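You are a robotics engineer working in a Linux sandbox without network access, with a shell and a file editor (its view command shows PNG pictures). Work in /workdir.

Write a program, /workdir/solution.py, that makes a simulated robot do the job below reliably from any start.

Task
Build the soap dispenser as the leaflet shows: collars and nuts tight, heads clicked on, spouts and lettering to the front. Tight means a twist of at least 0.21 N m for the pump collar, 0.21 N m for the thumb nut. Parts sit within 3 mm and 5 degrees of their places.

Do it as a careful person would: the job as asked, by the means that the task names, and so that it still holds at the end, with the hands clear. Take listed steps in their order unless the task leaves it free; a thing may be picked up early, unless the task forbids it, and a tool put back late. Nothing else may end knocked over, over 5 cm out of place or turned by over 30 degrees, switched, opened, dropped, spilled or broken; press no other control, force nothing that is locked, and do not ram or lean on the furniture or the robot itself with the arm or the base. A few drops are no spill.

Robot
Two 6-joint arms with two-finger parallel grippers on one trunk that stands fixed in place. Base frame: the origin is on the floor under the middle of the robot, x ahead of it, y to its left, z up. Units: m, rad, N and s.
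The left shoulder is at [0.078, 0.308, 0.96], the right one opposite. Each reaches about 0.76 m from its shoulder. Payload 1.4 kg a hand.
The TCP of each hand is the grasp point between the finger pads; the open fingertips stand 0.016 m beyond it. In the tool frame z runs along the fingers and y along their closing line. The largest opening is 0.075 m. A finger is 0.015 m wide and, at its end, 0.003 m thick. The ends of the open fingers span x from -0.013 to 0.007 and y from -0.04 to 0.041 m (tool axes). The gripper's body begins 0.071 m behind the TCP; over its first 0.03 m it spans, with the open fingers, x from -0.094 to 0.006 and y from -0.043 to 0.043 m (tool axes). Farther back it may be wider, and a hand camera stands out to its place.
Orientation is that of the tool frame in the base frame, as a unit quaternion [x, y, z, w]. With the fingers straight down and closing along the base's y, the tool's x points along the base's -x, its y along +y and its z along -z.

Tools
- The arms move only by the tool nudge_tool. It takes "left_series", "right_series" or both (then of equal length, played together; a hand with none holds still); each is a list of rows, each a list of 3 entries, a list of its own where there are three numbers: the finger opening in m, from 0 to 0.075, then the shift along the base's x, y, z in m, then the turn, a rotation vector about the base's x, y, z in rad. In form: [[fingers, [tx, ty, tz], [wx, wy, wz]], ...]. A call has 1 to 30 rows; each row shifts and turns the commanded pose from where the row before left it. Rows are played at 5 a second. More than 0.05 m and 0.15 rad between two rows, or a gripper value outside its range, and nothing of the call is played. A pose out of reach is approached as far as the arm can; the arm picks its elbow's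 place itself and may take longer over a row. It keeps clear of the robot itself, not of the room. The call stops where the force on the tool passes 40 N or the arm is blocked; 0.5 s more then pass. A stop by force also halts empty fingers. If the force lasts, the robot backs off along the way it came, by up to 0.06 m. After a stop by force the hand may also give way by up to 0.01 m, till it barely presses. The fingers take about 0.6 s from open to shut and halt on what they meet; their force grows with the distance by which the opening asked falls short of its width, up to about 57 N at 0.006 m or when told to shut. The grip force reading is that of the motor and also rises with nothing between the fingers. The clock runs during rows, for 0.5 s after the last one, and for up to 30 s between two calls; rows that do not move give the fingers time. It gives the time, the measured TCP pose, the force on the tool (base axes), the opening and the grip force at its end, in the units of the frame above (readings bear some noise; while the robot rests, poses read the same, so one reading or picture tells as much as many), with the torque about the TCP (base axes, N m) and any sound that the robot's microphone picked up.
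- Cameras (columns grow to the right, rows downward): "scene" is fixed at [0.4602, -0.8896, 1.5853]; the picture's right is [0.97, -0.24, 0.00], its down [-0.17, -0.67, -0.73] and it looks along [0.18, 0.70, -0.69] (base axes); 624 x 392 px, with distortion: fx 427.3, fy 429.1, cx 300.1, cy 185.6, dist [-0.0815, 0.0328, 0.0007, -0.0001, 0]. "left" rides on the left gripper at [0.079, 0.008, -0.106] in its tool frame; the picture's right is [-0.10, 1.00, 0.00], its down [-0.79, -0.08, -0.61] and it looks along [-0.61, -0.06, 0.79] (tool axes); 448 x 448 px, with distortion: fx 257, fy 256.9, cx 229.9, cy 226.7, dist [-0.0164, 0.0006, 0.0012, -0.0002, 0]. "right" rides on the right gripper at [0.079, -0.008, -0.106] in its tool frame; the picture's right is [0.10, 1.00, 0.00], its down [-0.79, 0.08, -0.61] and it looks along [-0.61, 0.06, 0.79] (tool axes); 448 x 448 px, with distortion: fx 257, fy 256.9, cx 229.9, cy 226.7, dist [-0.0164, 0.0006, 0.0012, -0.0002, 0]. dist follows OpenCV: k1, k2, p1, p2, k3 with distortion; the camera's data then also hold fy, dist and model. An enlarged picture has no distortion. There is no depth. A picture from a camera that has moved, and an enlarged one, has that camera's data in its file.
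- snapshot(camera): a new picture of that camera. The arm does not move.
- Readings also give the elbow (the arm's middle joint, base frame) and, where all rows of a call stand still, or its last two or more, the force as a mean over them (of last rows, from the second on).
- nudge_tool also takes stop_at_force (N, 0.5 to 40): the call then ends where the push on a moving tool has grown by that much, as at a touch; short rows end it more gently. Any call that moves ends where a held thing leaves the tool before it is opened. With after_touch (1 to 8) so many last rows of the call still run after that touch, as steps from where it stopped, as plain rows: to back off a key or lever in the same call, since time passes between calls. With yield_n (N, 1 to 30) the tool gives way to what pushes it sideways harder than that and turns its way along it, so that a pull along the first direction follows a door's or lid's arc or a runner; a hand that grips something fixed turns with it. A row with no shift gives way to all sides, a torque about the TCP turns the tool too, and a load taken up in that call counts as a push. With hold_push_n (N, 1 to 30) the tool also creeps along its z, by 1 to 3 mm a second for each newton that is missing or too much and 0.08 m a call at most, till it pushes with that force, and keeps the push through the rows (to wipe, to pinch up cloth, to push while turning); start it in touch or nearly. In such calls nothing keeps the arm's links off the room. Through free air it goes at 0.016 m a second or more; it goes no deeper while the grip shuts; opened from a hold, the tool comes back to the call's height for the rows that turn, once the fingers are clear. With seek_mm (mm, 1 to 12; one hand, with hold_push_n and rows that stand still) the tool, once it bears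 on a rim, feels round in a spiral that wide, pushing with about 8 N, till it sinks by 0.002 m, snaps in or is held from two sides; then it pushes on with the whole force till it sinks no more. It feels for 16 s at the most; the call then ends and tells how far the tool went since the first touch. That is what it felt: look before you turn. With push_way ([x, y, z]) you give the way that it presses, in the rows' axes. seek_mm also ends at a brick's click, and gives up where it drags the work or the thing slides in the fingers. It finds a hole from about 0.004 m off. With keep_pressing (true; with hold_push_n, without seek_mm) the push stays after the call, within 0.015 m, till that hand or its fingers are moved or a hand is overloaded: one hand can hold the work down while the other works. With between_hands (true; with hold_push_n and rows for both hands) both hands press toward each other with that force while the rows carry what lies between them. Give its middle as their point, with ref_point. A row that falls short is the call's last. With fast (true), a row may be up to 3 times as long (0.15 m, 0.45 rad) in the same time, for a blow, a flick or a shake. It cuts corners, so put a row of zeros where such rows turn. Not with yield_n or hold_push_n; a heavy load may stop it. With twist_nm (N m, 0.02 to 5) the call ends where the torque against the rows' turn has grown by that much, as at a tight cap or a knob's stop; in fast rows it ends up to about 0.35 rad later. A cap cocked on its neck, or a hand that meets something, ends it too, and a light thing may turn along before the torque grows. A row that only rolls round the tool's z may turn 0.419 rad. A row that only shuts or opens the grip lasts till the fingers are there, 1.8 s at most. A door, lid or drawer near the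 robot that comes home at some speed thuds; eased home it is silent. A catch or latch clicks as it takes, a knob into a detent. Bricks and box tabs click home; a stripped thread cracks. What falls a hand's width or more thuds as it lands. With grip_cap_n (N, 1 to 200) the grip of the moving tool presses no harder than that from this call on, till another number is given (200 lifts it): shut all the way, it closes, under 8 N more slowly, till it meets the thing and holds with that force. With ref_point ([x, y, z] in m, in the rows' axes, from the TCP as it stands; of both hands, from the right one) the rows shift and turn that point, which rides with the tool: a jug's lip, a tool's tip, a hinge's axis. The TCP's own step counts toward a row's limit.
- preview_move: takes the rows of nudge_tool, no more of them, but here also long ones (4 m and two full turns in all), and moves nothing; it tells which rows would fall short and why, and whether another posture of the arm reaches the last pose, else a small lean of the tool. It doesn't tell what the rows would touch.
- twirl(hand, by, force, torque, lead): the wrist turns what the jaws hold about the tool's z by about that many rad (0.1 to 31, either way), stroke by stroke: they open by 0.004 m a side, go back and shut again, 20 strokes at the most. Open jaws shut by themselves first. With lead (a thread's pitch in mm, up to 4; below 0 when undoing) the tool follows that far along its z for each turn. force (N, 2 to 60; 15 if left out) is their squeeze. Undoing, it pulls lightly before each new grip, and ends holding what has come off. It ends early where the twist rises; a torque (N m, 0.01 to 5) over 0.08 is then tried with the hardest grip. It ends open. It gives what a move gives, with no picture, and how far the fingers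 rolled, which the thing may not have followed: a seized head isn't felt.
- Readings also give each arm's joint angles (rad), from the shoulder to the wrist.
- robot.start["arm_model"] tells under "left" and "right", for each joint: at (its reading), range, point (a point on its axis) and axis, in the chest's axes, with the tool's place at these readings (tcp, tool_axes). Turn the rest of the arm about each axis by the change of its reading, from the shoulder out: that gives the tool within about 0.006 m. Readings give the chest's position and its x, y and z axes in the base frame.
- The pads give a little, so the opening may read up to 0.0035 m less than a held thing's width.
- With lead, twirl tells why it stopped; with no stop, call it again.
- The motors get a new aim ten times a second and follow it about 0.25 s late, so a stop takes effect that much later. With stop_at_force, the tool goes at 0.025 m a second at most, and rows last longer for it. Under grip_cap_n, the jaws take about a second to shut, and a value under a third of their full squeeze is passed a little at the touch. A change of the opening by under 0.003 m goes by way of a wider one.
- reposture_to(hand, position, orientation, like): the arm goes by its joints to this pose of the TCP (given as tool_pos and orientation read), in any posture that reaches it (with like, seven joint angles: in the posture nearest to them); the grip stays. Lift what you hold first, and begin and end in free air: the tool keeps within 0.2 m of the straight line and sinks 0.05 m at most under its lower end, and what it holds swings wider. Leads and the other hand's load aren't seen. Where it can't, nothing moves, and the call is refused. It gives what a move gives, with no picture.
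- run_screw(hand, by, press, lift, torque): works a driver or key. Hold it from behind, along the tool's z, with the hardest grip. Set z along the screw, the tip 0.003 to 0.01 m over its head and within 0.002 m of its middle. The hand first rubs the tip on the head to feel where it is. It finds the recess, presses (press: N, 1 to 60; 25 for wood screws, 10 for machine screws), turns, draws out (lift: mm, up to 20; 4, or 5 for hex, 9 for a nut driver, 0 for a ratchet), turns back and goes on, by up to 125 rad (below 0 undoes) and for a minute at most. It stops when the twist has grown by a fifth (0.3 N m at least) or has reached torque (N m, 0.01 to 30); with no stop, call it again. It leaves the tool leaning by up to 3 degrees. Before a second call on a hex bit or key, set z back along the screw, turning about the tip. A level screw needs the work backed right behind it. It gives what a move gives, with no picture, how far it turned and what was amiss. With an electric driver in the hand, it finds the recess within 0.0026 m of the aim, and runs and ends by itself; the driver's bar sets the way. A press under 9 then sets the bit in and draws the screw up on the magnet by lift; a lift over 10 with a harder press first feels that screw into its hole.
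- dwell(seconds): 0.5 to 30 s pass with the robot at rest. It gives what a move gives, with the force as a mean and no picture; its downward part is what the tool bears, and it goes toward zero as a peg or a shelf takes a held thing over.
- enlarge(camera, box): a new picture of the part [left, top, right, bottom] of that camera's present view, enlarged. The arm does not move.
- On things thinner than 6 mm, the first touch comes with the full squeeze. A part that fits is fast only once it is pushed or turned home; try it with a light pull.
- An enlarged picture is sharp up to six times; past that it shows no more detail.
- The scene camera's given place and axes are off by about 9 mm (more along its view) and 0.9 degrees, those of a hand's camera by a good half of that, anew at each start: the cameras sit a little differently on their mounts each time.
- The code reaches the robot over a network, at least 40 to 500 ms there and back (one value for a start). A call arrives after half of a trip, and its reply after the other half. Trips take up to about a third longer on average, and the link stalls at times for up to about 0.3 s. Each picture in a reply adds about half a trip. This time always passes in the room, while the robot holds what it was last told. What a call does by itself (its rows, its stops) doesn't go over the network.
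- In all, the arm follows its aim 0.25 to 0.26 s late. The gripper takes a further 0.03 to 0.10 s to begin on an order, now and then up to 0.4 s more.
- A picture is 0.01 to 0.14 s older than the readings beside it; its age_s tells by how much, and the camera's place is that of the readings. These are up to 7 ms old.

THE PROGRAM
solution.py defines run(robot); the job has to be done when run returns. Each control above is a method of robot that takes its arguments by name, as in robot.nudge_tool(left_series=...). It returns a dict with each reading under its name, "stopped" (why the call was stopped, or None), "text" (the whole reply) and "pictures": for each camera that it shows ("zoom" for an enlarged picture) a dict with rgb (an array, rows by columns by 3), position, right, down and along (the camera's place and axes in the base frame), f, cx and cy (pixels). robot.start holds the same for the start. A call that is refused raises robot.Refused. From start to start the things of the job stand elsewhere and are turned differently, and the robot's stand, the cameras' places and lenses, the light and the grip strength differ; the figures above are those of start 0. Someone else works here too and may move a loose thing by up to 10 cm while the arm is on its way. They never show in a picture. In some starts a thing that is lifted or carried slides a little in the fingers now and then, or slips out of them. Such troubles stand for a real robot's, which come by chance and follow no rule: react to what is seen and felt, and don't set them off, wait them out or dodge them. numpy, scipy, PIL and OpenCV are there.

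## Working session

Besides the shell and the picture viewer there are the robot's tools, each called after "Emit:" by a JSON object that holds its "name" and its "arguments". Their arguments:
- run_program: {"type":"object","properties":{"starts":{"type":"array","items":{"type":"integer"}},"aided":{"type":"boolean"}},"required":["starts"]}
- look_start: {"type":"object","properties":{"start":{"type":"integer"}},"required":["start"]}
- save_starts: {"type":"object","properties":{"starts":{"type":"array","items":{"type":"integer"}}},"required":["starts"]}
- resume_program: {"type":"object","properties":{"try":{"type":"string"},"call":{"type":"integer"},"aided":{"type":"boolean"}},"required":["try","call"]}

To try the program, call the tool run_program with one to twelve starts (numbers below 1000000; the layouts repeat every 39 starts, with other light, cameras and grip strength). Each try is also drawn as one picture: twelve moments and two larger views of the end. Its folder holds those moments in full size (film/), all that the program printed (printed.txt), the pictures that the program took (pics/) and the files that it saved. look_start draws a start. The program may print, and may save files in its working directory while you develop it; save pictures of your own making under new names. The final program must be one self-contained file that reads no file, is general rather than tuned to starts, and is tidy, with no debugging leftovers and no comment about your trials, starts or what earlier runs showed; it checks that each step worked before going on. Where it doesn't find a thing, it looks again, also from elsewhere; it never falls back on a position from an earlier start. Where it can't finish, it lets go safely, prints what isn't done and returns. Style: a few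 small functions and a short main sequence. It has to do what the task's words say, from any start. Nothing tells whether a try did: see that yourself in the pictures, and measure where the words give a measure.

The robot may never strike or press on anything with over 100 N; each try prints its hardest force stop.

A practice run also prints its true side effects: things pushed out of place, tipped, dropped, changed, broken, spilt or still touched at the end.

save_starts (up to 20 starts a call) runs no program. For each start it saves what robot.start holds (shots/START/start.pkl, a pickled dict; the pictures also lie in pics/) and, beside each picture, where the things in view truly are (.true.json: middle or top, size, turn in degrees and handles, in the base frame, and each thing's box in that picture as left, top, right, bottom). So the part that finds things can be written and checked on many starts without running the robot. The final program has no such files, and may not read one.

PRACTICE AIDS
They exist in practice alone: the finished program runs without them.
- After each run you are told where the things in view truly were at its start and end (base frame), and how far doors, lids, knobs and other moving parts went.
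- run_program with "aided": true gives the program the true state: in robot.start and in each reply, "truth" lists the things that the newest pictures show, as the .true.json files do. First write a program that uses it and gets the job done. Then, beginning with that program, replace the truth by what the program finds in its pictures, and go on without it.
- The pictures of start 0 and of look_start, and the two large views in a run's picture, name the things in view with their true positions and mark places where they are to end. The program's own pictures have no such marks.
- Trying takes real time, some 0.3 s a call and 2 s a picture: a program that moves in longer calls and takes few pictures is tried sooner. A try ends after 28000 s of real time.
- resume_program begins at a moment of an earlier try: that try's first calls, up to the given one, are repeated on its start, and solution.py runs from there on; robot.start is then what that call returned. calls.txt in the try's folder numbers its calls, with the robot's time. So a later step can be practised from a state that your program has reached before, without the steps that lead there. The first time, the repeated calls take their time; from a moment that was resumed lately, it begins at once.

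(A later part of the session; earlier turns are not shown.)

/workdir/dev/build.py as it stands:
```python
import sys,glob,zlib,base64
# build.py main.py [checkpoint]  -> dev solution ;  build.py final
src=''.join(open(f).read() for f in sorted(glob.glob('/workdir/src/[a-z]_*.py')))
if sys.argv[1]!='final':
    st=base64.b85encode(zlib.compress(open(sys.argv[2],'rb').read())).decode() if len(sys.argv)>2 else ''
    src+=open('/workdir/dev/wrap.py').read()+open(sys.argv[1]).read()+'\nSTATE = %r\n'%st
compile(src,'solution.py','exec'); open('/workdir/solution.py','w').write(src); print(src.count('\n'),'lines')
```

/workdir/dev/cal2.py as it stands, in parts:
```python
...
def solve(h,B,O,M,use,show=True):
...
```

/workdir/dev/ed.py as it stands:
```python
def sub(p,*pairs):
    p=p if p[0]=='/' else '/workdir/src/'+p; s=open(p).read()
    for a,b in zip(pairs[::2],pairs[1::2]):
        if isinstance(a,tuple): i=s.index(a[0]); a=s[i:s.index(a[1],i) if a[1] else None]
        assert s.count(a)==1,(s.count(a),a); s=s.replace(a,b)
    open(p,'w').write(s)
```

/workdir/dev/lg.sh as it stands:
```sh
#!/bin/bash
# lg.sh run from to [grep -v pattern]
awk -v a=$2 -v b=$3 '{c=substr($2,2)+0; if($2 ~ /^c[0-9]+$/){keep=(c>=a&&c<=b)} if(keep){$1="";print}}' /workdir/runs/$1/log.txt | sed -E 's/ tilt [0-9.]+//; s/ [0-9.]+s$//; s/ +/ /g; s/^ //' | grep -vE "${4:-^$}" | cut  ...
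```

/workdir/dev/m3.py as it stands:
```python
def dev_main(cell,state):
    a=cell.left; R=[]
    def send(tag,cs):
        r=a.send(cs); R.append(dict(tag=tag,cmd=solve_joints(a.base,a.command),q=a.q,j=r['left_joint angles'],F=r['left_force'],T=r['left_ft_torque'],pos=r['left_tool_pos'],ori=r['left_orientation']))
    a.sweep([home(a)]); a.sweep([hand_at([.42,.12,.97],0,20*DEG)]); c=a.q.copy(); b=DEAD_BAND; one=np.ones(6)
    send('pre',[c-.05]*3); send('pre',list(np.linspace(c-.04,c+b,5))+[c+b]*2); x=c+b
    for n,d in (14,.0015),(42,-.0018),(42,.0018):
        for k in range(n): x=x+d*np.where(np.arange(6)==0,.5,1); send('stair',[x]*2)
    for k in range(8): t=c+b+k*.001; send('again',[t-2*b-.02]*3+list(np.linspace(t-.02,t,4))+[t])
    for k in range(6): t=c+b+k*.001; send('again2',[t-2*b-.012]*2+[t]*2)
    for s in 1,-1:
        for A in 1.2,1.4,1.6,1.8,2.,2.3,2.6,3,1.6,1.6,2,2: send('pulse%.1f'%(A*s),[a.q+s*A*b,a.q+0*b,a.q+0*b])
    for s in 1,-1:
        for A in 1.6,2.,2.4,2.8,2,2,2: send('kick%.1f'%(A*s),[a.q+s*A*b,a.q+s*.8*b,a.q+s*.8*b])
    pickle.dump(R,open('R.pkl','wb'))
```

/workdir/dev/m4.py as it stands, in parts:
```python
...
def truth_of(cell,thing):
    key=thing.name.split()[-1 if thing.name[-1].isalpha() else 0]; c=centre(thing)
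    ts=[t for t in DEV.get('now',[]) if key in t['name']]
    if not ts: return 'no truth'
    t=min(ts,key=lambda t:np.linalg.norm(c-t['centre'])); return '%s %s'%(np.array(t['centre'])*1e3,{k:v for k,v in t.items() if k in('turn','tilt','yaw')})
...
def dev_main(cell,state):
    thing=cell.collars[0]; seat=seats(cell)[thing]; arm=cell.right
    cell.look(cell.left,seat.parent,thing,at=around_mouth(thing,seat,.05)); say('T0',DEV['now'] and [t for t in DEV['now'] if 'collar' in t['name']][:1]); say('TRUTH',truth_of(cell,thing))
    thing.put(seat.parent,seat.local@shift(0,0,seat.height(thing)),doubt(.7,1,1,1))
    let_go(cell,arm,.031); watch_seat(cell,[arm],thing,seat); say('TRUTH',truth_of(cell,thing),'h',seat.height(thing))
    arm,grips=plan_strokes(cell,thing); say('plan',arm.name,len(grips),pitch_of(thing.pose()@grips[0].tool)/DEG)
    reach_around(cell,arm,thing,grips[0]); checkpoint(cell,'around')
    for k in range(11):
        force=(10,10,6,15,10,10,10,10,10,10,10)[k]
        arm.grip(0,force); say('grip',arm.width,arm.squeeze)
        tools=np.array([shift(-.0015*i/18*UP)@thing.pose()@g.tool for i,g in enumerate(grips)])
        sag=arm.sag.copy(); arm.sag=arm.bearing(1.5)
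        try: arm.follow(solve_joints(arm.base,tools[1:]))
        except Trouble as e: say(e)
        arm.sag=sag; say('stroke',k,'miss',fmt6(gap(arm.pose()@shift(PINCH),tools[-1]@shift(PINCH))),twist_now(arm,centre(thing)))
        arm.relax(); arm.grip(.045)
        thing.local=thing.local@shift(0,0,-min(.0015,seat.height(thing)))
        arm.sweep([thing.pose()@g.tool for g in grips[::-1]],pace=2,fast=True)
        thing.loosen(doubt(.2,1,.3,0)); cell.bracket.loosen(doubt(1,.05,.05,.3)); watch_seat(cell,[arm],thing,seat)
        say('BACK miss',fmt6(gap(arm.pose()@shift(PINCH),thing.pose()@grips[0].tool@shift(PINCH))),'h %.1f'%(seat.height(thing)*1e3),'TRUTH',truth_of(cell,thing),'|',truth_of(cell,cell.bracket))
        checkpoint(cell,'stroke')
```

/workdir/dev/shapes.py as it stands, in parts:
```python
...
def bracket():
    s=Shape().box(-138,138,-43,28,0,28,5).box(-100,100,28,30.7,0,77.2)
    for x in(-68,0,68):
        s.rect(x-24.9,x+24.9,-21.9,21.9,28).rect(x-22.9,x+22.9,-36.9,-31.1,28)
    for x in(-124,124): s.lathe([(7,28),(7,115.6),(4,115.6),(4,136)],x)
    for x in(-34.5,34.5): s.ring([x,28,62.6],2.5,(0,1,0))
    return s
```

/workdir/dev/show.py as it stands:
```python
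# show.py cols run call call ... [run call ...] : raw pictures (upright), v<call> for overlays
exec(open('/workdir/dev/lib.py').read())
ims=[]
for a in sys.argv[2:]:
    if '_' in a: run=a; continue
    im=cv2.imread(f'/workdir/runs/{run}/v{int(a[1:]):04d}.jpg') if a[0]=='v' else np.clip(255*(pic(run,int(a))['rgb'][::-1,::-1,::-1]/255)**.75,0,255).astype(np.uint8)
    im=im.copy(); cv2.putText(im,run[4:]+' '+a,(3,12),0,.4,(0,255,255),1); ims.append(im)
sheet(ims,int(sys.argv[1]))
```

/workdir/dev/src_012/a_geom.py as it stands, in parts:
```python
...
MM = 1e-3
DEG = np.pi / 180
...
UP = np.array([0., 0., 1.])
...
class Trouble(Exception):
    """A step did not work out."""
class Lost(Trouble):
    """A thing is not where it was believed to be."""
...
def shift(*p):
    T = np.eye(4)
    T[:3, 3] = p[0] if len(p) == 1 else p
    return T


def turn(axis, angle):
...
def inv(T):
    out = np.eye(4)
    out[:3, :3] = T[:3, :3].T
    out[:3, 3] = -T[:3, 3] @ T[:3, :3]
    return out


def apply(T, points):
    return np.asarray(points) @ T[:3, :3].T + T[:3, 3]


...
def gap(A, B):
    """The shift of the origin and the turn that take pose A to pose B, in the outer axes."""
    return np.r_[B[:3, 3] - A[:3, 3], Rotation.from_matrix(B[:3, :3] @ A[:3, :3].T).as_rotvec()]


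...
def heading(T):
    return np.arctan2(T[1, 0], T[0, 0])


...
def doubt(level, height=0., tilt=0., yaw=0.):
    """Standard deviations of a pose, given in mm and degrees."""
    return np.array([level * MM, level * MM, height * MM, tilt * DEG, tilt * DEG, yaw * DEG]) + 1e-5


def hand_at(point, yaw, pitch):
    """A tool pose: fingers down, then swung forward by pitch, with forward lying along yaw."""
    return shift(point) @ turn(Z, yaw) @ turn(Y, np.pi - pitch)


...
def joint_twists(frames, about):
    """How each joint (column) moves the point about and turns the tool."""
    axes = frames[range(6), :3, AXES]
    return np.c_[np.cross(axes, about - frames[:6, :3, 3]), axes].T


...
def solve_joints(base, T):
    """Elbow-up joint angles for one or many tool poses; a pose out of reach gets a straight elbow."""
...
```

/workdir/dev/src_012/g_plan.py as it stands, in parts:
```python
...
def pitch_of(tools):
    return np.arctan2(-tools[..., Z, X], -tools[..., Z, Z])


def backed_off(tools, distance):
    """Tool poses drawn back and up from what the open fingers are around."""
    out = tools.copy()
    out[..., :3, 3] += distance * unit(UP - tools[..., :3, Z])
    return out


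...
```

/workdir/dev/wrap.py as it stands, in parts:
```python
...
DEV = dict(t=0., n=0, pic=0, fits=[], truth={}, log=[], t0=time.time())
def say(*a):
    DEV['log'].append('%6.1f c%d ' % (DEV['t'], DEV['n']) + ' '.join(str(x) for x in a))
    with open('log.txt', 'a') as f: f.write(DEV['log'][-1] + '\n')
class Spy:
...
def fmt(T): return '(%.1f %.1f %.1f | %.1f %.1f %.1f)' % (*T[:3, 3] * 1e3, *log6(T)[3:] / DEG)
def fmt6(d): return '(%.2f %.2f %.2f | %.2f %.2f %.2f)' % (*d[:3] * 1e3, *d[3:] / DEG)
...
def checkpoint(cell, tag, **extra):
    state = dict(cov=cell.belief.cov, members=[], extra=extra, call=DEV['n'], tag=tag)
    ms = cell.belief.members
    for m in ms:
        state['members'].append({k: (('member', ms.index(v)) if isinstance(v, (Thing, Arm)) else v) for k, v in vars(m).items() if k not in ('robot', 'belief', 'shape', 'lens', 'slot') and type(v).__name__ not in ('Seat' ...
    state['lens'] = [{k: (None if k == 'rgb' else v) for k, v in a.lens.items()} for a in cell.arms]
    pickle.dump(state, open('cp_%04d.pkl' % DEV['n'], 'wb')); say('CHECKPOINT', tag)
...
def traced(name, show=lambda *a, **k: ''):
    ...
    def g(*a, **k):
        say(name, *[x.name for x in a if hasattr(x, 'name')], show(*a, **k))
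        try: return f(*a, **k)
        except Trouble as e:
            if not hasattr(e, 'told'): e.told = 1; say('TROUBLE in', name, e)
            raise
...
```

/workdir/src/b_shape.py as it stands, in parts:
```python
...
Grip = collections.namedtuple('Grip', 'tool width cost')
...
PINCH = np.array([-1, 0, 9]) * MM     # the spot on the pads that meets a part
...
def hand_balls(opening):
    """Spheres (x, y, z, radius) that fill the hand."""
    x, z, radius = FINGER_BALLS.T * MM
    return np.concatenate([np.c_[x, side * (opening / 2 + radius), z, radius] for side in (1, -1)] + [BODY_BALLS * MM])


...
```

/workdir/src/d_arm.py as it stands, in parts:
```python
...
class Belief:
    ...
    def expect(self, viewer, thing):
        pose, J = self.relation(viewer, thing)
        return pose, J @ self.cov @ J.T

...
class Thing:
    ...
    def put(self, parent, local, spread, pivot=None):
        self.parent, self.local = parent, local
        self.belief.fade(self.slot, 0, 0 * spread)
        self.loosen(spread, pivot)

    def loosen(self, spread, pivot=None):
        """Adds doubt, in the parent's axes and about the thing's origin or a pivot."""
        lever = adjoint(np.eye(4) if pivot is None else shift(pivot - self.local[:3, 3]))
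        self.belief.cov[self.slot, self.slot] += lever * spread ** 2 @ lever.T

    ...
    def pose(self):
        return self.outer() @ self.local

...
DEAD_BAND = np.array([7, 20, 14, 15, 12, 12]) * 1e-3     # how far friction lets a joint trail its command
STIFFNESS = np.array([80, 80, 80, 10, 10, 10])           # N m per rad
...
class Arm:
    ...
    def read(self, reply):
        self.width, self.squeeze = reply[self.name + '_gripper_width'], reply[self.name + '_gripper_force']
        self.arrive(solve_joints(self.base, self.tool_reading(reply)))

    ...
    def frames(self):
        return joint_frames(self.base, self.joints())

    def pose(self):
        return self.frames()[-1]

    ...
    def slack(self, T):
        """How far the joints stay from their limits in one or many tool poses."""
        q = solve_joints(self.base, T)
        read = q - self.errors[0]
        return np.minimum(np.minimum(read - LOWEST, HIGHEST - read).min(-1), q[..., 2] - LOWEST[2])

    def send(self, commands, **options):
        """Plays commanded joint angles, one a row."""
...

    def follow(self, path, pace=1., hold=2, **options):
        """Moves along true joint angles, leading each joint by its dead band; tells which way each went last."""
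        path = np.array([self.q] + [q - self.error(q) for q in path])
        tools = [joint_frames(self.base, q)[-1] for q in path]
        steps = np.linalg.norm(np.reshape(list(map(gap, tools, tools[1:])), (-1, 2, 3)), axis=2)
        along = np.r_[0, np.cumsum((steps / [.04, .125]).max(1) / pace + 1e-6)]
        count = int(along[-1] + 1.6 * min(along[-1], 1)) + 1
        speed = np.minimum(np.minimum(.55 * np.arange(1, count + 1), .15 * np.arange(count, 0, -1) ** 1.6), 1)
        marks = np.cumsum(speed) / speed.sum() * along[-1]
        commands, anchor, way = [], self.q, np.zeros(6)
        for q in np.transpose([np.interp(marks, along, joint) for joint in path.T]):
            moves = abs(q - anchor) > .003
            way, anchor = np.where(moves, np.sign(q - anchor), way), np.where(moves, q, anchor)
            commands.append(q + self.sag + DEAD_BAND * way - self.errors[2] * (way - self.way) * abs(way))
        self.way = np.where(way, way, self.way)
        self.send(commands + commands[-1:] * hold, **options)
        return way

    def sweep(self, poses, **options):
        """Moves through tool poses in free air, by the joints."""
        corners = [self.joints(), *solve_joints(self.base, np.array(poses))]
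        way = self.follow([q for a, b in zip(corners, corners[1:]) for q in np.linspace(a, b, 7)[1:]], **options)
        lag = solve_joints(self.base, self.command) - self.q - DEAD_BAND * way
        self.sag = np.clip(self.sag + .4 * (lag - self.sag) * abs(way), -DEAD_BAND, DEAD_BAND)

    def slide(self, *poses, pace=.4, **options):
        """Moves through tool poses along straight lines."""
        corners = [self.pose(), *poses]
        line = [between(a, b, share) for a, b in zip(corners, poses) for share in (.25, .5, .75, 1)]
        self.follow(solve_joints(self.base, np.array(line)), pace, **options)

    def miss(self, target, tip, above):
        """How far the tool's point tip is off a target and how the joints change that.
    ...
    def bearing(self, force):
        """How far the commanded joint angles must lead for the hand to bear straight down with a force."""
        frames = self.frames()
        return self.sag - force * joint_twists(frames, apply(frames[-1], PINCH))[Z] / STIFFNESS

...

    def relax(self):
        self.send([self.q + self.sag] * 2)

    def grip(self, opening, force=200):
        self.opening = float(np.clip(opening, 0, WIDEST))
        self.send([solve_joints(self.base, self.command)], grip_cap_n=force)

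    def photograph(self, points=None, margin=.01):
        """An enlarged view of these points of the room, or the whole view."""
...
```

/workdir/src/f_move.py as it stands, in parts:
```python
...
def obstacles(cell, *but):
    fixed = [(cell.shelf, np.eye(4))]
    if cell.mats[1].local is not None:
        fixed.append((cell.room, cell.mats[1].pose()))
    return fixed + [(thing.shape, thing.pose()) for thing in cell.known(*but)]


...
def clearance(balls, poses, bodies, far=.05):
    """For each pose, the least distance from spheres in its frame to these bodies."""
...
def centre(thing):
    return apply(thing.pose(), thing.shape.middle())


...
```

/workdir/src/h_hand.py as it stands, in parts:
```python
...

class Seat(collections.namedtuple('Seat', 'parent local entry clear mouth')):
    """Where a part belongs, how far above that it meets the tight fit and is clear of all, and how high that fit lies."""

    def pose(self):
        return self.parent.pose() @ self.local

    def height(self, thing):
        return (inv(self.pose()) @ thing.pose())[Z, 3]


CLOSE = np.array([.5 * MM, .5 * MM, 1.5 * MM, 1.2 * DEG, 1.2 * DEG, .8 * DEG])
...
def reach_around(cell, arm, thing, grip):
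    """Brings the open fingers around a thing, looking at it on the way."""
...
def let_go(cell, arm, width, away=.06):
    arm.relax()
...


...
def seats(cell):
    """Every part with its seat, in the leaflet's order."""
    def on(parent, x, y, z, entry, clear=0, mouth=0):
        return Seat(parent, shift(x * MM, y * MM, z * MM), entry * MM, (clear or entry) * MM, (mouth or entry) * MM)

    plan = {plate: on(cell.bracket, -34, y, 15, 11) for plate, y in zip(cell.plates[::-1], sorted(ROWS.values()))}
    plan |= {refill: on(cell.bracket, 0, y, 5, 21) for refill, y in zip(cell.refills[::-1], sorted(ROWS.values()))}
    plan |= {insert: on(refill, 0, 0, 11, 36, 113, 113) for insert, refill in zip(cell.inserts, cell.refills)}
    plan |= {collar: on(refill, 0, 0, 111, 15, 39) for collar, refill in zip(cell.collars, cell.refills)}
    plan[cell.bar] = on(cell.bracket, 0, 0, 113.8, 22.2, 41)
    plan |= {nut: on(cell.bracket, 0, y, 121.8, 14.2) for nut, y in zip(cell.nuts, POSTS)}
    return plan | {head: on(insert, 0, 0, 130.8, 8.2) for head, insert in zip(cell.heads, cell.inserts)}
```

Emit:
{"name": "resume_program", "arguments": {"try": "015_start7", "call": 585, "aided": true}}

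```text
start 7: the program ran to its end; ended at 1081 s after 95 calls; force stops 0; side effects: sd plate2 on the floor; picture: runs/016_start7/film.png
truly, at the start (base frame, m): dispenser bracket middle [0.422, 0.017, 0.818], turned -96.0 degrees; shampoo plate middle [0.528, 0.325, 0.773], turned -90.0 degrees; shampoo refill middle [0.671, 0.514, 0.812], turned -140.0 degrees; pump insert middle [0.645, -0.223, 0.831], turned -90.0 degrees; conditioner plate middle [0.528, 0.235, 0.773], turned -90.0 degrees; conditioner refill middle [0.75, 0.229, 0.812], turned -111.0 degrees; pump insert middle [0.645, -0.285, 0.831], turned -90.0 degrees; body wash plate middle [0.528, 0.415, 0.773], turned -90.0 degrees; body wash refill middle [0.764, 0.37, 0.812], turned -4.0 degrees; pump insert middle [0.645, -0.347, 0.831], turned -90.0 degrees; lock bar middle [0.453, 0.325, 0.77], turned -90.0 degrees; pump collar middle [0.578, -0.215, 0.766], turned -90.0 degrees; pump head middle [0.507, -0.215, 0.768], turned -90.0 degrees; pump collar middle [0.578, -0.285, 0.766], turned -90.0 degrees; pump head middle [0.507, -0.285, 0.768], turned -90.0 degrees; pump collar middle [0.578, -0.355, 0.766], turned -90.0 degrees
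truly, at the end (base frame, m): dispenser bracket middle [0.422, 0.016, 0.818], turned -96.0 degrees; shampoo plate middle [0.401, 0.087, 0.78], turned -96.0 degrees; shampoo refill middle [0.435, 0.084, 0.817], turned 84.0 degrees; pump insert middle [0.428, 0.016, 0.84], turned -66.0 degrees; conditioner plate middle [0.432, 0.013, 0.757], turned -96.0 degrees; conditioner refill middle [0.429, 0.016, 0.821], turned -96.0 degrees; pump insert middle [0.436, 0.083, 0.836], turned -149.0 degrees; body wash plate middle [0.186, -0.045, 0.002], turned -61.0 degrees; body wash refill middle [0.421, -0.051, 0.817], turned -96.0 degrees; pump insert middle [0.421, -0.052, 0.836], turned -54.0 degrees; lock bar middle [0.453, 0.325, 0.77], turned -90.0 degrees; pump collar middle [0.578, -0.211, 0.766], turned -89.0 degrees; pump head middle [0.507, -0.212, 0.768], turned -89.0 degrees; pump collar middle [0.579, -0.281, 0.766], turned -89.0 degrees; pump head middle [0.508, -0.282, 0.768], turned -89.0 degrees; pump collar middle [0.435, 0.084, 0.875], turned 97.0 degrees
t 1081 calls 680 real 975
```

View /workdir/runs/016_start7/film.png

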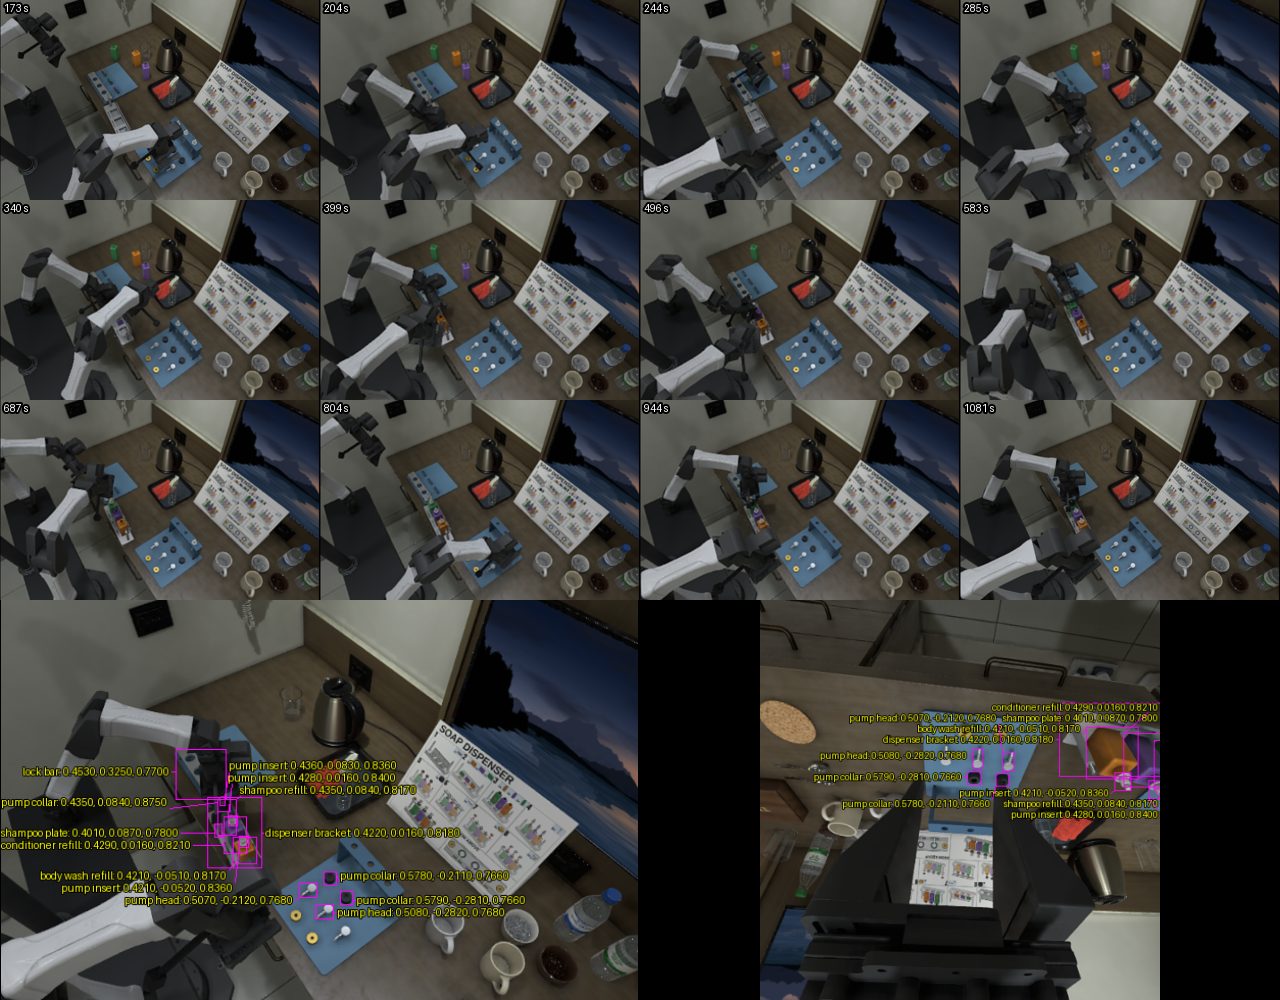

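```bash
cd /workdir && bash dev/lg.sh 016_start7 585 700 ' fit |SEAT|CHECK' 330; for r in 013 015 016; do sed -n '82,85p;128p;585p' runs/${r}_start7/calls.txt | tr '\n' ';'; echo; done
```

```text
c586 T0 [{'name': 'pump collar', 'centre': [0.578, -0.211, 0.766], 'size': [0.031, 0.031, 0.017], 'yaw': -89.0, 'tilt': 0, 'foot_top_z': [0.758, 0.775]}]
c586 TRUTH [437. 85. 891.] {'yaw': -54.0, 'tilt': 1}
c591 TRUTH [436. 85. 890.] {'yaw': -54.0, 'tilt': 10} h 0.010394524165915575
c591 plan left 21 15.00000000000001
c604 grip 0.0303 14.5
c606 stroke 0 miss (-0.94 1.96 2.40 | 0.39 0.18 -0.60) lag [ 7.6 29. -21.6 3.3 18.5 -22.5] tw 1.64 fr 1.17 F [-6.5, 1.5, 0.1] T [-0.04, 0.02, 0.1]
c610 BACK miss (-4.86 -2.70 -1.82 | 0.23 -0.90 0.25) h 12.0 TRUTH [435. 84. 884.] {'yaw': 109.0, 'tilt': 0} | [422. 16. 818.] {'yaw': -96.0, 'tilt': 0}
c611 grip 0.0306 9.8
c613 stroke 1 miss (-0.72 -0.82 0.05 | -0.14 0.14 -0.51) lag [ 4.7 30.9 -11.5 14.7 13.2 -19.3] tw 1.23 fr 1.06 F [-5.7, 1.0, 1.0] T [-0.03, -0.04, 0.1]
c617 BACK miss (-1.10 -1.56 0.17 | 0.16 -1.38 -0.25) h 10.2 TRUTH [435. 83. 883.] {'yaw': -94.0, 'tilt': 0} | [422. 16. 818.] {'yaw': -96.0, 'tilt': 0}
c618 grip 0.0314 6.9
c620 stroke 2 miss (-0.92 -0.83 1.84 | -0.16 -0.04 -0.52) lag [ 4.4 25.5 -10.2 15.6 14. -18.8] tw 1.01 fr 0.97 F [-7.1, 2.1, 0.8] T [-0.05, -0.03, 0.08]
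c624 BACK miss (-1.30 0.48 -1.79 | 0.37 -1.01 -0.51) h 8.7 TRUTH [435. 83. 881.] {'yaw': 68.0, 'tilt': 0} | [422. 16. 818.] {'yaw': -96.0, 'tilt': 0}
c625 grip 0.0304 14.4
c627 stroke 3 miss (-2.30 -1.44 -0.16 | -0.39 0.20 -0.35) lag [ 4.4 22.6 1.8 6.1 9.1 -16.2] tw 0.50 fr 0.90 F [-6.7, 2.1, -0.3] T [-0.06, -0.04, 0.12]
c631 BACK miss (0.55 -0.20 0.50 | 0.06 -0.87 -0.37) h 6.9 TRUTH [435. 83. 879.] {'yaw': -131.0, 'tilt': 0} | [422. 16. 818.] {'yaw': -96.0, 'tilt': 0}
c632 grip 0.0313 10.7
c634 stroke 4 miss (-1.48 -2.06 1.53 | -0.72 -0.08 -0.67) lag [ 5.2 19.4 0.1 7.9 5. -23.9] tw 0.55 fr 0.85 F [-9.4, 3.1, -0.7] T [-0.02, -0.05, 0.12]
c638 BACK miss (-1.67 0.95 -0.13 | 0.12 -0.79 -0.04) h 5.3 TRUTH [435. 83. 878.] {'yaw': 31.0, 'tilt': 0} | [422. 16. 818.] {'yaw': -96.0, 'tilt': 0}
c639 grip 0.0303 7.8
c641 stroke 5 miss (-1.50 -1.95 0.72 | -0.62 -0.33 -0.77) lag [ 3.9 15.5 8.6 -1.6 9. -22.4] tw 0.24 fr 0.81 F [-6.3, 2.7, -0.2] T [-0.08, -0.08, 0.11]
c645 BACK miss (0.00 -1.17 -0.87 | 0.51 -1.23 -0.16) h 3.6 TRUTH [435. 83. 876.] {'yaw': -167.0, 'tilt': 0} | [422. 16. 818.] {'yaw': -96.0, 'tilt': 0}
c646 grip 0.0313 10.3
c648 stroke 6 miss (-0.61 -1.04 0.63 | -0.06 -0.50 -1.23) lag [ 2.4 20.9 0. 5.9 20.5 -29. ] tw 0.61 fr 0.76 F [-8.3, 3.3, -0.7] T [-0.08, -0.09, 0.21]
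c652 BACK miss (0.31 0.69 0.83 | 0.42 -0.81 0.27) h 2.9 TRUTH [435. 84. 875.] {'yaw': 104.0, 'tilt': 0} | [422. 16. 818.] {'yaw': -96.0, 'tilt': 0}
c653 grip 0.0303 8.8
c655 stroke 7 miss (-0.75 -1.41 1.01 | -0.25 -0.51 -1.97) lag [ 3.1 20.4 -1. 11.3 16.3 -42.1] tw 0.74 fr 0.71 F [-8.3, 3.0, -0.3] T [-0.06, -0.1, 0.3]
c659 BACK miss (-0.95 0.97 0.79 | 0.23 -0.58 0.01) h 2.8 TRUTH [435. 84. 875.] {'yaw': 99.0, 'tilt': 0} | [422. 16. 818.] {'yaw': -96.0, 'tilt': 0}
c660 grip 0.03 13.3
c662 stroke 8 miss (0.39 -0.84 1.81 | -0.20 -0.54 -1.49) lag [ 5. 22.7 -6.5 15.4 16.1 -36. ] tw 0.79 fr 0.65 F [-7.8, 3.7, 0.3] T [-0.05, -0.11, 0.23]
c666 BACK miss (-1.70 -1.23 1.01 | 0.27 -0.39 -0.21) h 2.8 TRUTH [435. 83. 875.] {'yaw': 97.0, 'tilt': 0} | [422. 16. 818.] {'yaw': -96.0, 'tilt': 0}
c667 grip 0.0302 8.9
c669 stroke 9 miss (3.46 0.73 1.59 | 0.23 -0.95 -0.05) lag [ 7.7 25.4 -10.6 7.8 24.6 -12.2] tw 0.60 fr 0.62 F [-8.1, 3.1, 0.3] T [-0.08, -0.03, 0.09]
c673 BACK miss (-1.36 -0.66 -0.42 | 0.40 0.15 0.19) h 2.8 TRUTH [435. 83. 875.] {'yaw': 99.0, 'tilt': 0} | [422. 16. 818.] {'yaw': -96.0, 'tilt': 0}
c674 grip 0.0298 12.6
c676 stroke 10 miss (0.31 -3.20 3.07 | -0.78 -0.43 -1.10) lag [ 4.4 22. -10.1 17.1 4.1 -29.5] tw 0.74 fr 0.61 F [-8.3, 2.5, 0.4] T [-0.02, -0.12, 0.28]
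c680 BACK miss (-2.53 1.40 1.36 | 0.31 0.12 -0.03) h 2.8 TRUTH [435. 84. 875.] {'yaw': 97.0, 'tilt': 0} | [422. 16. 818.] {'yaw': -96.0, 'tilt': 0}
82 173.2 s nudge_tool;83 173.3 s enlarge;84 176.0 s nudge_tool;85 179.4 s nudge_tool;128 229.1 s nudge_tool;
82 172.7 s nudge_tool;83 172.8 s enlarge;84 176.9 s nudge_tool;85 180.3 s nudge_tool;128 235.7 s enlarge;585 863.0 s nudge_tool;
82 172.7 s nudge_tool;83 172.8 s enlarge;84 176.9 s nudge_tool;85 180.3 s nudge_tool;128 236.4 s enlarge;585 864.2 s nudge_tool;
```

```bash
cd /workdir
python3 - <<'EOF'
exec(open('/workdir/dev/ed.py').read())
sub('/workdir/dev/m4.py','for k in range(11):','for k in range(8):',"        checkpoint(cell,'stroke')\n","""        checkpoint(cell,'stroke')
    arm.sweep([thing.pose()@g.tool for g in grips[:8]]); arm.grip(0); say('grip',arm.width,arm.squeeze); start=arm.pose()
    for torque in .15,.25,.35,.45,.6,.8,1.1,1.5:
        for n in range(12):
            J=joint_twists(arm.frames(),centre(thing)); dq=np.linalg.solve(J,[0,0,0,0,0,-1.]); before=arm.pose()
            arm.send([arm.q+arm.sag-torque*J[5]/STIFFNESS+DEAD_BAND*np.tanh(dq/.2)]*2)
            d=-gap(before,arm.pose())[5]
            say('  tq',torque,'d %.1f'%(d/DEG),'T',DEV['last'][arm.name+'_ft_torque'],'F',DEV['last'][arm.name+'_force'])
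            if d<.002: break
        arm.photograph()
        say('TORQUE',torque,fmt6(gap(start@shift(PINCH),arm.pose()@shift(PINCH))),truth_of(cell,thing),truth_of(cell,seat.parent),truth_of(cell,cell.bracket))
    arm.relax(); arm.grip(.045)
""")
EOF
python3 dev/build.py dev/m4.py runs/015_start7/cp_0585.pkl; python3 dev/show.py 3 016_start7 v591 v610 v652 v659 v666 v680
```

```text
1751 lines
```

Emit:
{"name": "resume_program", "arguments": {"try": "015_start7", "call": 585, "aided": true}}

```text
start 7: the program ran to its end; ended at 883 s after 10 calls; force stops 0; side effects: sd plate2 on the floor; picture: runs/017_start7/film.png
truly, at the start (base frame, m): dispenser bracket middle [0.422, 0.017, 0.818], turned -96.0 degrees; shampoo plate middle [0.528, 0.325, 0.773], turned -90.0 degrees; shampoo refill middle [0.671, 0.514, 0.812], turned -140.0 degrees; pump insert middle [0.645, -0.223, 0.831], turned -90.0 degrees; conditioner plate middle [0.528, 0.235, 0.773], turned -90.0 degrees; conditioner refill middle [0.75, 0.229, 0.812], turned -111.0 degrees; pump insert middle [0.645, -0.285, 0.831], turned -90.0 degrees; body wash plate middle [0.528, 0.415, 0.773], turned -90.0 degrees; body wash refill middle [0.764, 0.37, 0.812], turned -4.0 degrees; pump insert middle [0.645, -0.347, 0.831], turned -90.0 degrees; lock bar middle [0.453, 0.325, 0.77], turned -90.0 degrees; pump collar middle [0.578, -0.215, 0.766], turned -90.0 degrees; pump head middle [0.507, -0.215, 0.768], turned -90.0 degrees; pump collar middle [0.578, -0.285, 0.766], turned -90.0 degrees; pump head middle [0.507, -0.285, 0.768], turned -90.0 degrees; pump collar middle [0.578, -0.355, 0.766], turned -90.0 degrees
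truly, at the end (base frame, m): dispenser bracket middle [0.422, 0.017, 0.818], turned -96.0 degrees; shampoo plate middle [0.401, 0.087, 0.78], turned -96.0 degrees; shampoo refill middle [0.436, 0.084, 0.817], turned 84.0 degrees; pump insert middle [0.428, 0.016, 0.84], turned -66.0 degrees; conditioner refill middle [0.429, 0.016, 0.821], turned -96.0 degrees; pump insert middle [0.435, 0.084, 0.836], turned -52.0 degrees; body wash refill middle [0.421, -0.051, 0.817], turned -96.0 degrees; pump insert middle [0.421, -0.052, 0.836], turned -54.0 degrees; lock bar middle [0.453, 0.325, 0.77], turned -90.0 degrees; pump collar middle [0.578, -0.211, 0.766], turned -89.0 degrees; pump head middle [0.507, -0.212, 0.768], turned -89.0 degrees; pump collar middle [0.579, -0.281, 0.766], turned -89.0 degrees; pump head middle [0.508, -0.282, 0.768], turned -89.0 degrees; pump collar middle [0.437, 0.085, 0.89], turned -54.0 degrees; pump head middle [0.509, -0.351, 0.768], turned -90.0 degrees; thumb nut middle [0.446, -0.248, 0.765], turned -89.0 degrees
around')
    ~~~~~~~~~~~~^^^^^^^^^^^^^^^^^^^^^^^^^
  File "solution.py", line 1441, in reach_around
    see(cell, arm, thing, doubt(3, .2, .2, 3))
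    ~~~^^^^^^^^^^^^^^^^^^^^^^^^^^^^^^^^^^^^^^^
  File "solution.py", line 1430, in see
    raise Lost(thing)
<run_path>.Lost: lost sight of the collar 1

t 882 calls 595 real 32
```

View /workdir/dev/v.png

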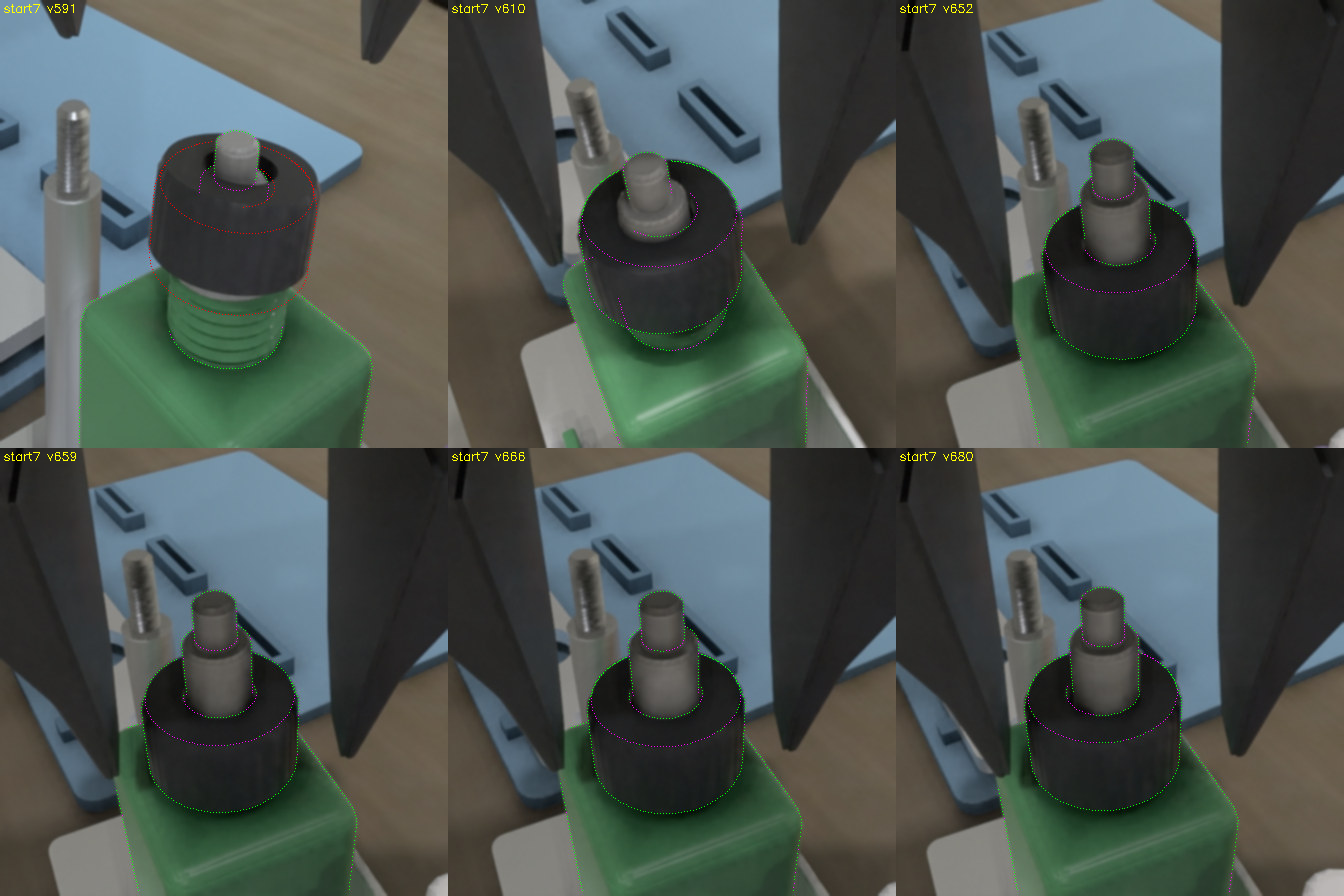

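```bash
cd /workdir && cat > src/i_screw.py <<'EOF'


# ---------------------------------------------------------------- threads and catches

LIGHT_GRIP, TIGHT = 10, .36     # N, which slips before a thread can suffer; N m


def orbit(cell, arm, thing, tool):
    """The poses, clockwise, that a hand can reach from this one by turning about a round part's axis."""
    axis = shift(centre(thing))
    tools = np.array([axis @ turn(Z, angle) @ inv(axis) @ tool for angle in np.arange(20, -21, -1) * 10 * DEG])
    room = clearance(hand_balls(thing.shape.grips[0].width + .014), tools, obstacles(cell, thing))
    free = (arm.slack(tools) > .1) & (room > -.003)
    return tools[21 - np.cumprod(free[20::-1]).sum():20 + np.cumprod(free[20:]).sum()]


def stroke_poses(cell, arm, thing, pitch):
    point = apply(thing.pose() @ thing.shape.grips[0].tool, PINCH)
    return orbit(cell, arm, thing, hand_at(point, np.arctan2(*(point - arm.base)[1::-1]), pitch) @ shift(-PINCH))


def stroke(arm, tools, drop, press, pace):
    """Turns what the fingers hold through these poses, pressing on it as it drops."""
    tools = np.array([shift(-depth * UP) for depth in np.linspace(0, drop, len(tools))]) @ tools
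    arm.follow(solve_joints(arm.base, tools[1:]), pace, lead=arm.bearing(press) - arm.sag, fast=pace > 1)


def gauge(cell, arm, thing, seat, height, spread=.7):
    """Measures how high a part sits on its thread, given about how high it should."""
    for more in 1, 4:
        thing.put(seat.parent, seat.local @ shift(height * UP), doubt(.15, spread, .3) * more)
        cell.bracket.loosen(doubt(1, .05, .05, .3) * more)
        if watch_seat(cell, [arm], thing, seat):
            return seat.height(thing)
    raise Lost(thing)


def start_thread(cell, arm, seat):
    """Turns the held part back until it lies level on its thread, then forward so that it catches."""
    thing = arm.held
    tools = orbit(cell, arm, thing, arm.pose())
    now = np.linalg.norm(tools - arm.pose(), axis=(1, 2)).argmin() if len(tools) else 0
    if now:
        stroke(arm, tools[now::-1], .002, 2, .7)
    tools = orbit(cell, arm, thing, arm.pose())
    if len(tools) > 1:
        stroke(arm, tools, .002, 2, .7)
    watch_seat(cell, [arm], thing, seat)
    height = seat.height(thing)
    thing.put(seat.parent, seat.local @ shift(height * UP), doubt(.5, 1, 1))
    let_go(cell, arm, arm.width + .002)
    gauge(cell, arm, thing, seat, height, 2)


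def tighten(arm, thing):
    """Leans into the turn with a set torque, step by step; tells whether the part stood firm against it."""
    arm.grip(0)
    turned = []
    while len(turned) < 24 and sum(turned) < .5 and (len(turned) < 3 or sum(turned[-2:]) > .006):
        before = arm.pose()
        arm.send([arm.q + arm.twisting(centre(thing), TIGHT)] * 2)
        turned.append(-gap(before, arm.pose())[5])
    return sum(turned[-2:]) <= .006


def screw_down(cell, thing, seat):
    """Runs a part down its thread stroke by stroke and tightens it."""
    arm, pitch = max(itertools.product(cell.arms, np.array([15, 22, 30, 38]) * DEG),
                     key=lambda way: len(stroke_poses(cell, way[0], thing, way[1])) - 15 * way[1])
    tools, width, heights = stroke_poses(cell, arm, thing, pitch), thing.shape.grips[0].width, [seat.height(thing)]
    if len(tools) < 4:
        raise Trouble(f'no hand can turn the {thing.name}')
    reach_around(cell, arm, thing, Grip(inv(thing.pose()) @ tools[0], width, 0))
    drop, tight = seat.lead * (len(tools) - 1) / 36, False
    for _ in range(int(heights[0] / drop * 1.5) + 12):
        arm.grip(0, LIGHT_GRIP)
        stroke(arm, tools, min(drop, heights[-1]), 1.5, 1.5)
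        arm.relax(width + .014)
        thing.local = seat.local @ shift(max(heights[-1] - drop, 0) * UP)
        tools = stroke_poses(cell, arm, thing, pitch)
        if heights[-1] - drop < .7 * MM or (len(heights) > 4 and heights[-5] - heights[-1] < drop):
            arm.sweep(tools[:len(tools) // 2 - 3:-1], pace=2, fast=True)
            tight = tighten(arm, thing)
            arm.relax(width + .014)
            tools = tools[:len(tools) // 2]
        if not tight:
            arm.sweep(tools[::-1], pace=2.2, fast=True)
        heights.append(gauge(cell, arm, thing, seat, max(heights[-1] - drop, 0)))
        if tight:
            break
        tools = stroke_poses(cell, arm, thing, pitch)
        arm.trim(tools[0], PINCH, CLOSE * [5, 5, 1.6, 3, 3, 5], tries=3)
    arm.slide(backed_off(arm.pose(), .06))
    if not tight or heights[-1] > .002:
        raise Trouble(f'the {thing.name} is not tight, {heights[-1] / MM:.0f} mm above its seat')
EOF
python3 - <<'EOF'
exec(open('/workdir/dev/ed.py').read())
sub('d_arm.py','def follow(self, path, pace=1., hold=2, **options):','def follow(self, path, pace=1., hold=2, lead=0, **options):',
 'commands.append(q + self.sag + DEAD_BAND','commands.append(q + self.sag + lead + DEAD_BAND',
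 """    def relax(self):
        self.send([self.q + self.sag] * 2)
""",'''    def twisting(self, point, torque):
        """How far the commanded joint angles must lead for the hand to twist clockwise about a point."""
        J = joint_twists(self.frames(), point)
        return self.sag - torque * J[5] / STIFFNESS - DEAD_BAND * np.tanh(np.linalg.inv(J)[:, 5] / .2)

    def relax(self, opening):
        """Stops bearing on what the fingers hold, then opens them."""
        self.send([self.q + self.sag] * 2)
        self.grip(opening)
''')
sub('h_hand.py',"""    arm.relax()
    arm.grip(width + .012)
""","""    arm.relax(width + .012)
""","'parent local entry clear mouth'","'parent local entry clear mouth lead'",
 ("    def on(parent","    plan = {"),'''    def on(parent, x, y, z, entry, clear=0, mouth=0, lead=0):
        return Seat(parent, shift(x * MM, y * MM, z * MM), *np.array([entry, clear or entry, mouth or entry, lead]) * MM)

''',"on(refill, 0, 0, 111, 15, 39)","on(refill, 0, 0, 111.5, 15, 39, lead=3)","on(cell.bracket, 0, y, 121.8, 14.2)","on(cell.bracket, 0, y, 121.8, 14.2, lead=1.25)","on(refill, 0, 0, 11, 36, 113, 113)","on(refill, 0, 0, 11.5, 35.5, 112.5, 112.5)")
EOF
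cat > dev/tr2.py <<'EOF'
for n in('calibrate','take_stock','comb','pick','set_down','enter','push_home','post_observer','let_go','start_thread','screw_down','click_on','drag','clear_gap'):
    if n in globals(): traced(n)
def truth_of(thing):
    key=thing.name.split()[-1 if thing.name[-1].isalpha() else 0]; c=centre(thing)
    ts=[t for t in DEV.get('now',[]) if key in t['name']]
    if not ts: return ''
    t=min(ts,key=lambda t:np.linalg.norm(c-t['centre'])); return 'true %s yaw %d tilt %d'%(np.array(t['centre'])*1e3,t['yaw'],t['tilt'])
def ft(arm): return 'F %s T %s'%(DEV['last'].get(arm.name+'_force'),DEV['last'].get(arm.name+'_ft_torque'))
_plan=plan_move
def plan_move(cell,thing,goals,rise,*x,**k):
    t=time.process_time(); a,g,e,f=r=_plan(cell,thing,goals,rise,*x,**k); T=thing.pose()@g.tool; E=e@g.tool
    d=lambda T:'yaw %.0f pitch %.0f slack %.2f'%(heading(T@turn(Z,np.pi/2))/DEG-90,pitch_of(T)/DEG,a.slack(T))
    say('plan',thing.name,a.name,'w%.0f'%(g.width*1e3),'z%.0f'%(apply(g.tool,PINCH)[2]*1e3),d(T),'->',d(E),'final' if f else fmt(e),'%.1fs'%(time.process_time()-t)); return r
_trim=Arm.trim
def trim(s,target,tip,allowed,above=0,**k):
    n=DEV['n']; m0=s.miss(target,tip,above)[0]; ok=_trim(s,target,tip,allowed,above,**k); say('  trim',DEV['n']-n,fmt6(m0),'' if ok else '-> '+fmt6(s.miss(target,tip,above)[0])); return ok
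Arm.trim=trim
_sink=Arm.sink
def sink(s,d,f,*x,**k):
    n=DEV['n']; a=s.pose()@shift(PINCH); ok=_sink(s,d,f,*x,**k); say('  sink %.1f'%(d*1e3),f,ok,DEV['n']-n,'moved',fmt6(gap(a,s.pose()@shift(PINCH))),ft(s)); return ok
Arm.sink=sink
_grip=Arm.grip
def grip(s,*a,**k):
    _grip(s,*a,**k); say('  grip %.1f -> %.1f %.0fN'%(s.opening*1e3,s.width*1e3,s.squeeze))
Arm.grip=grip
_watch=watch_seat
def watch_seat(cell,arm,thing,seat,**k):
    ok=_watch(cell,arm,thing,seat,**k); c=cell.belief.expect(seat.parent,thing)[1]; say('  SEAT',thing.name,ok,fmt(inv(seat.pose())@thing.pose()),'sd',np.sqrt(np.diag(c))[:3]*1e3,truth_of(thing)); return ok
_stroke=stroke
def stroke(arm,tools,drop,*a):
    _stroke(arm,tools,drop,*a); say('  stroke',arm.name,len(tools),'miss',fmt6(gap(arm.pose()@shift(PINCH),shift(-drop*UP)@tools[-1]@shift(PINCH))),ft(arm))
_tighten=tighten
def tighten(arm,thing):
    n=DEV['n']; a=arm.pose()@shift(PINCH); ok=_tighten(arm,thing); say('  TIGHTEN',ok,DEV['n']-n,fmt6(gap(a,arm.pose()@shift(PINCH))),ft(arm))
    if ok and DEV.get('strip'): DEV['strip'](arm,thing)
    return ok
EOF
cat > dev/m4.py <<'EOF'
def dev_main(cell,state):
    thing=cell.collars[0]; seat=seats(cell)[thing]; arm=cell.right
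    def strip(arm,thing):
        start=arm.pose(); arm.photograph(); say('TORQUE0',truth_of(thing),truth_of(seat.parent),truth_of(cell.bracket))
        for torque in .45,.6,.8,1.1,1.5:
            for n in range(8):
                before=arm.pose(); arm.send([arm.q+arm.twisting(centre(thing),torque)]*2); d=-gap(before,arm.pose())[5]
                say('  tq',torque,'d %.1f'%(d/DEG),ft(arm))
                if d<.002: break
            arm.photograph()
            say('TORQUE',torque,fmt6(gap(start@shift(PINCH),arm.pose()@shift(PINCH))),truth_of(thing),truth_of(seat.parent),truth_of(cell.bracket))
    DEV['strip']=strip
    start_thread(cell,arm,seat); screw_down(cell,thing,seat)
EOF
sed -i "s#src+=open('/workdir/dev/wrap.py').read()+#src+=open('/workdir/dev/wrap.py').read()+open('/workdir/dev/tr2.py').read()+#" dev/build.py
python3 dev/build.py dev/m4.py runs/015_start7/cp_0585.pkl
```

```text
1838 lines
```

Emit:
{"name": "resume_program", "arguments": {"try": "015_start7", "call": 585, "aided": true}}

```text
start 7: the program ran to its end; ended at 1041 s after 117 calls; force stops 0; side effects: sd plate2 on the floor; picture: runs/018_start7/film.png
truly, at the start (base frame, m): dispenser bracket middle [0.422, 0.017, 0.818], turned -96.0 degrees; shampoo plate middle [0.528, 0.325, 0.773], turned -90.0 degrees; shampoo refill middle [0.671, 0.514, 0.812], turned -140.0 degrees; pump insert middle [0.645, -0.223, 0.831], turned -90.0 degrees; conditioner plate middle [0.528, 0.235, 0.773], turned -90.0 degrees; conditioner refill middle [0.75, 0.229, 0.812], turned -111.0 degrees; pump insert middle [0.645, -0.285, 0.831], turned -90.0 degrees; body wash plate middle [0.528, 0.415, 0.773], turned -90.0 degrees; body wash refill middle [0.764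, 0.37, 0.812], turned -4.0 degrees; pump insert middle [0.645, -0.347, 0.831], turned -90.0 degrees; lock bar middle [0.453, 0.325, 0.77], turned -90.0 degrees; pump collar middle [0.578, -0.215, 0.766], turned -90.0 degrees; pump head middle [0.507, -0.215, 0.768], turned -90.0 degrees; pump collar middle [0.578, -0.285, 0.766], turned -90.0 degrees; pump head middle [0.507, -0.285, 0.768], turned -90.0 degrees; pump collar middle [0.578, -0.355, 0.766], turned -90.0 degrees
truly, at the end (base frame, m): dispenser bracket middle [0.434, 0.009, 0.818], turned -106.0 degrees; shampoo plate middle [0.426, 0.082, 0.78], turned -106.0 degrees; shampoo refill middle [0.459, 0.073, 0.817], turned 74.0 degrees; pump insert middle [0.44, 0.007, 0.84], turned -76.0 degrees; conditioner refill middle [0.44, 0.008, 0.821], turned -106.0 degrees; pump insert middle [0.459, 0.073, 0.836], turned -105.0 degrees; body wash refill middle [0.422, -0.058, 0.817], turned -106.0 degrees; pump insert middle [0.422, -0.058, 0.836], turned -64.0 degrees; lock bar middle [0.453, 0.325, 0.77], turned -90.0 degrees; pump collar middle [0.578, -0.211, 0.766], turned -89.0 degrees; pump head middle [0.507, -0.212, 0.768], turned -89.0 degrees; pump collar middle [0.579, -0.281, 0.766], turned -89.0 degrees; pump head middle [0.508, -0.282, 0.768], turned -89.0 degrees; pump collar middle [0.459, 0.073, 0.875], turned -147.0 degrees; pump head middle [0.509, -0.351, 0.768], turned -90.0 degrees; thumb nut middle [0.446, -0.248, 0.765], turned -89.0 degrees
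lution.py", line 1685, in screw_down
    heights.append(gauge(cell, arm, thing, seat, max(heights[-1] - drop, 0)))
                   ~~~~~^^^^^^^^^^^^^^^^^^^^^^^^^^^^^^^^^^^^^^^^^^^^^^^^^^^^
  File "solution.py", line 1632, in gauge
    raise Lost(thing)
<run_path>.Lost: lost sight of the collar 1

t 1040 calls 702 real 296
```

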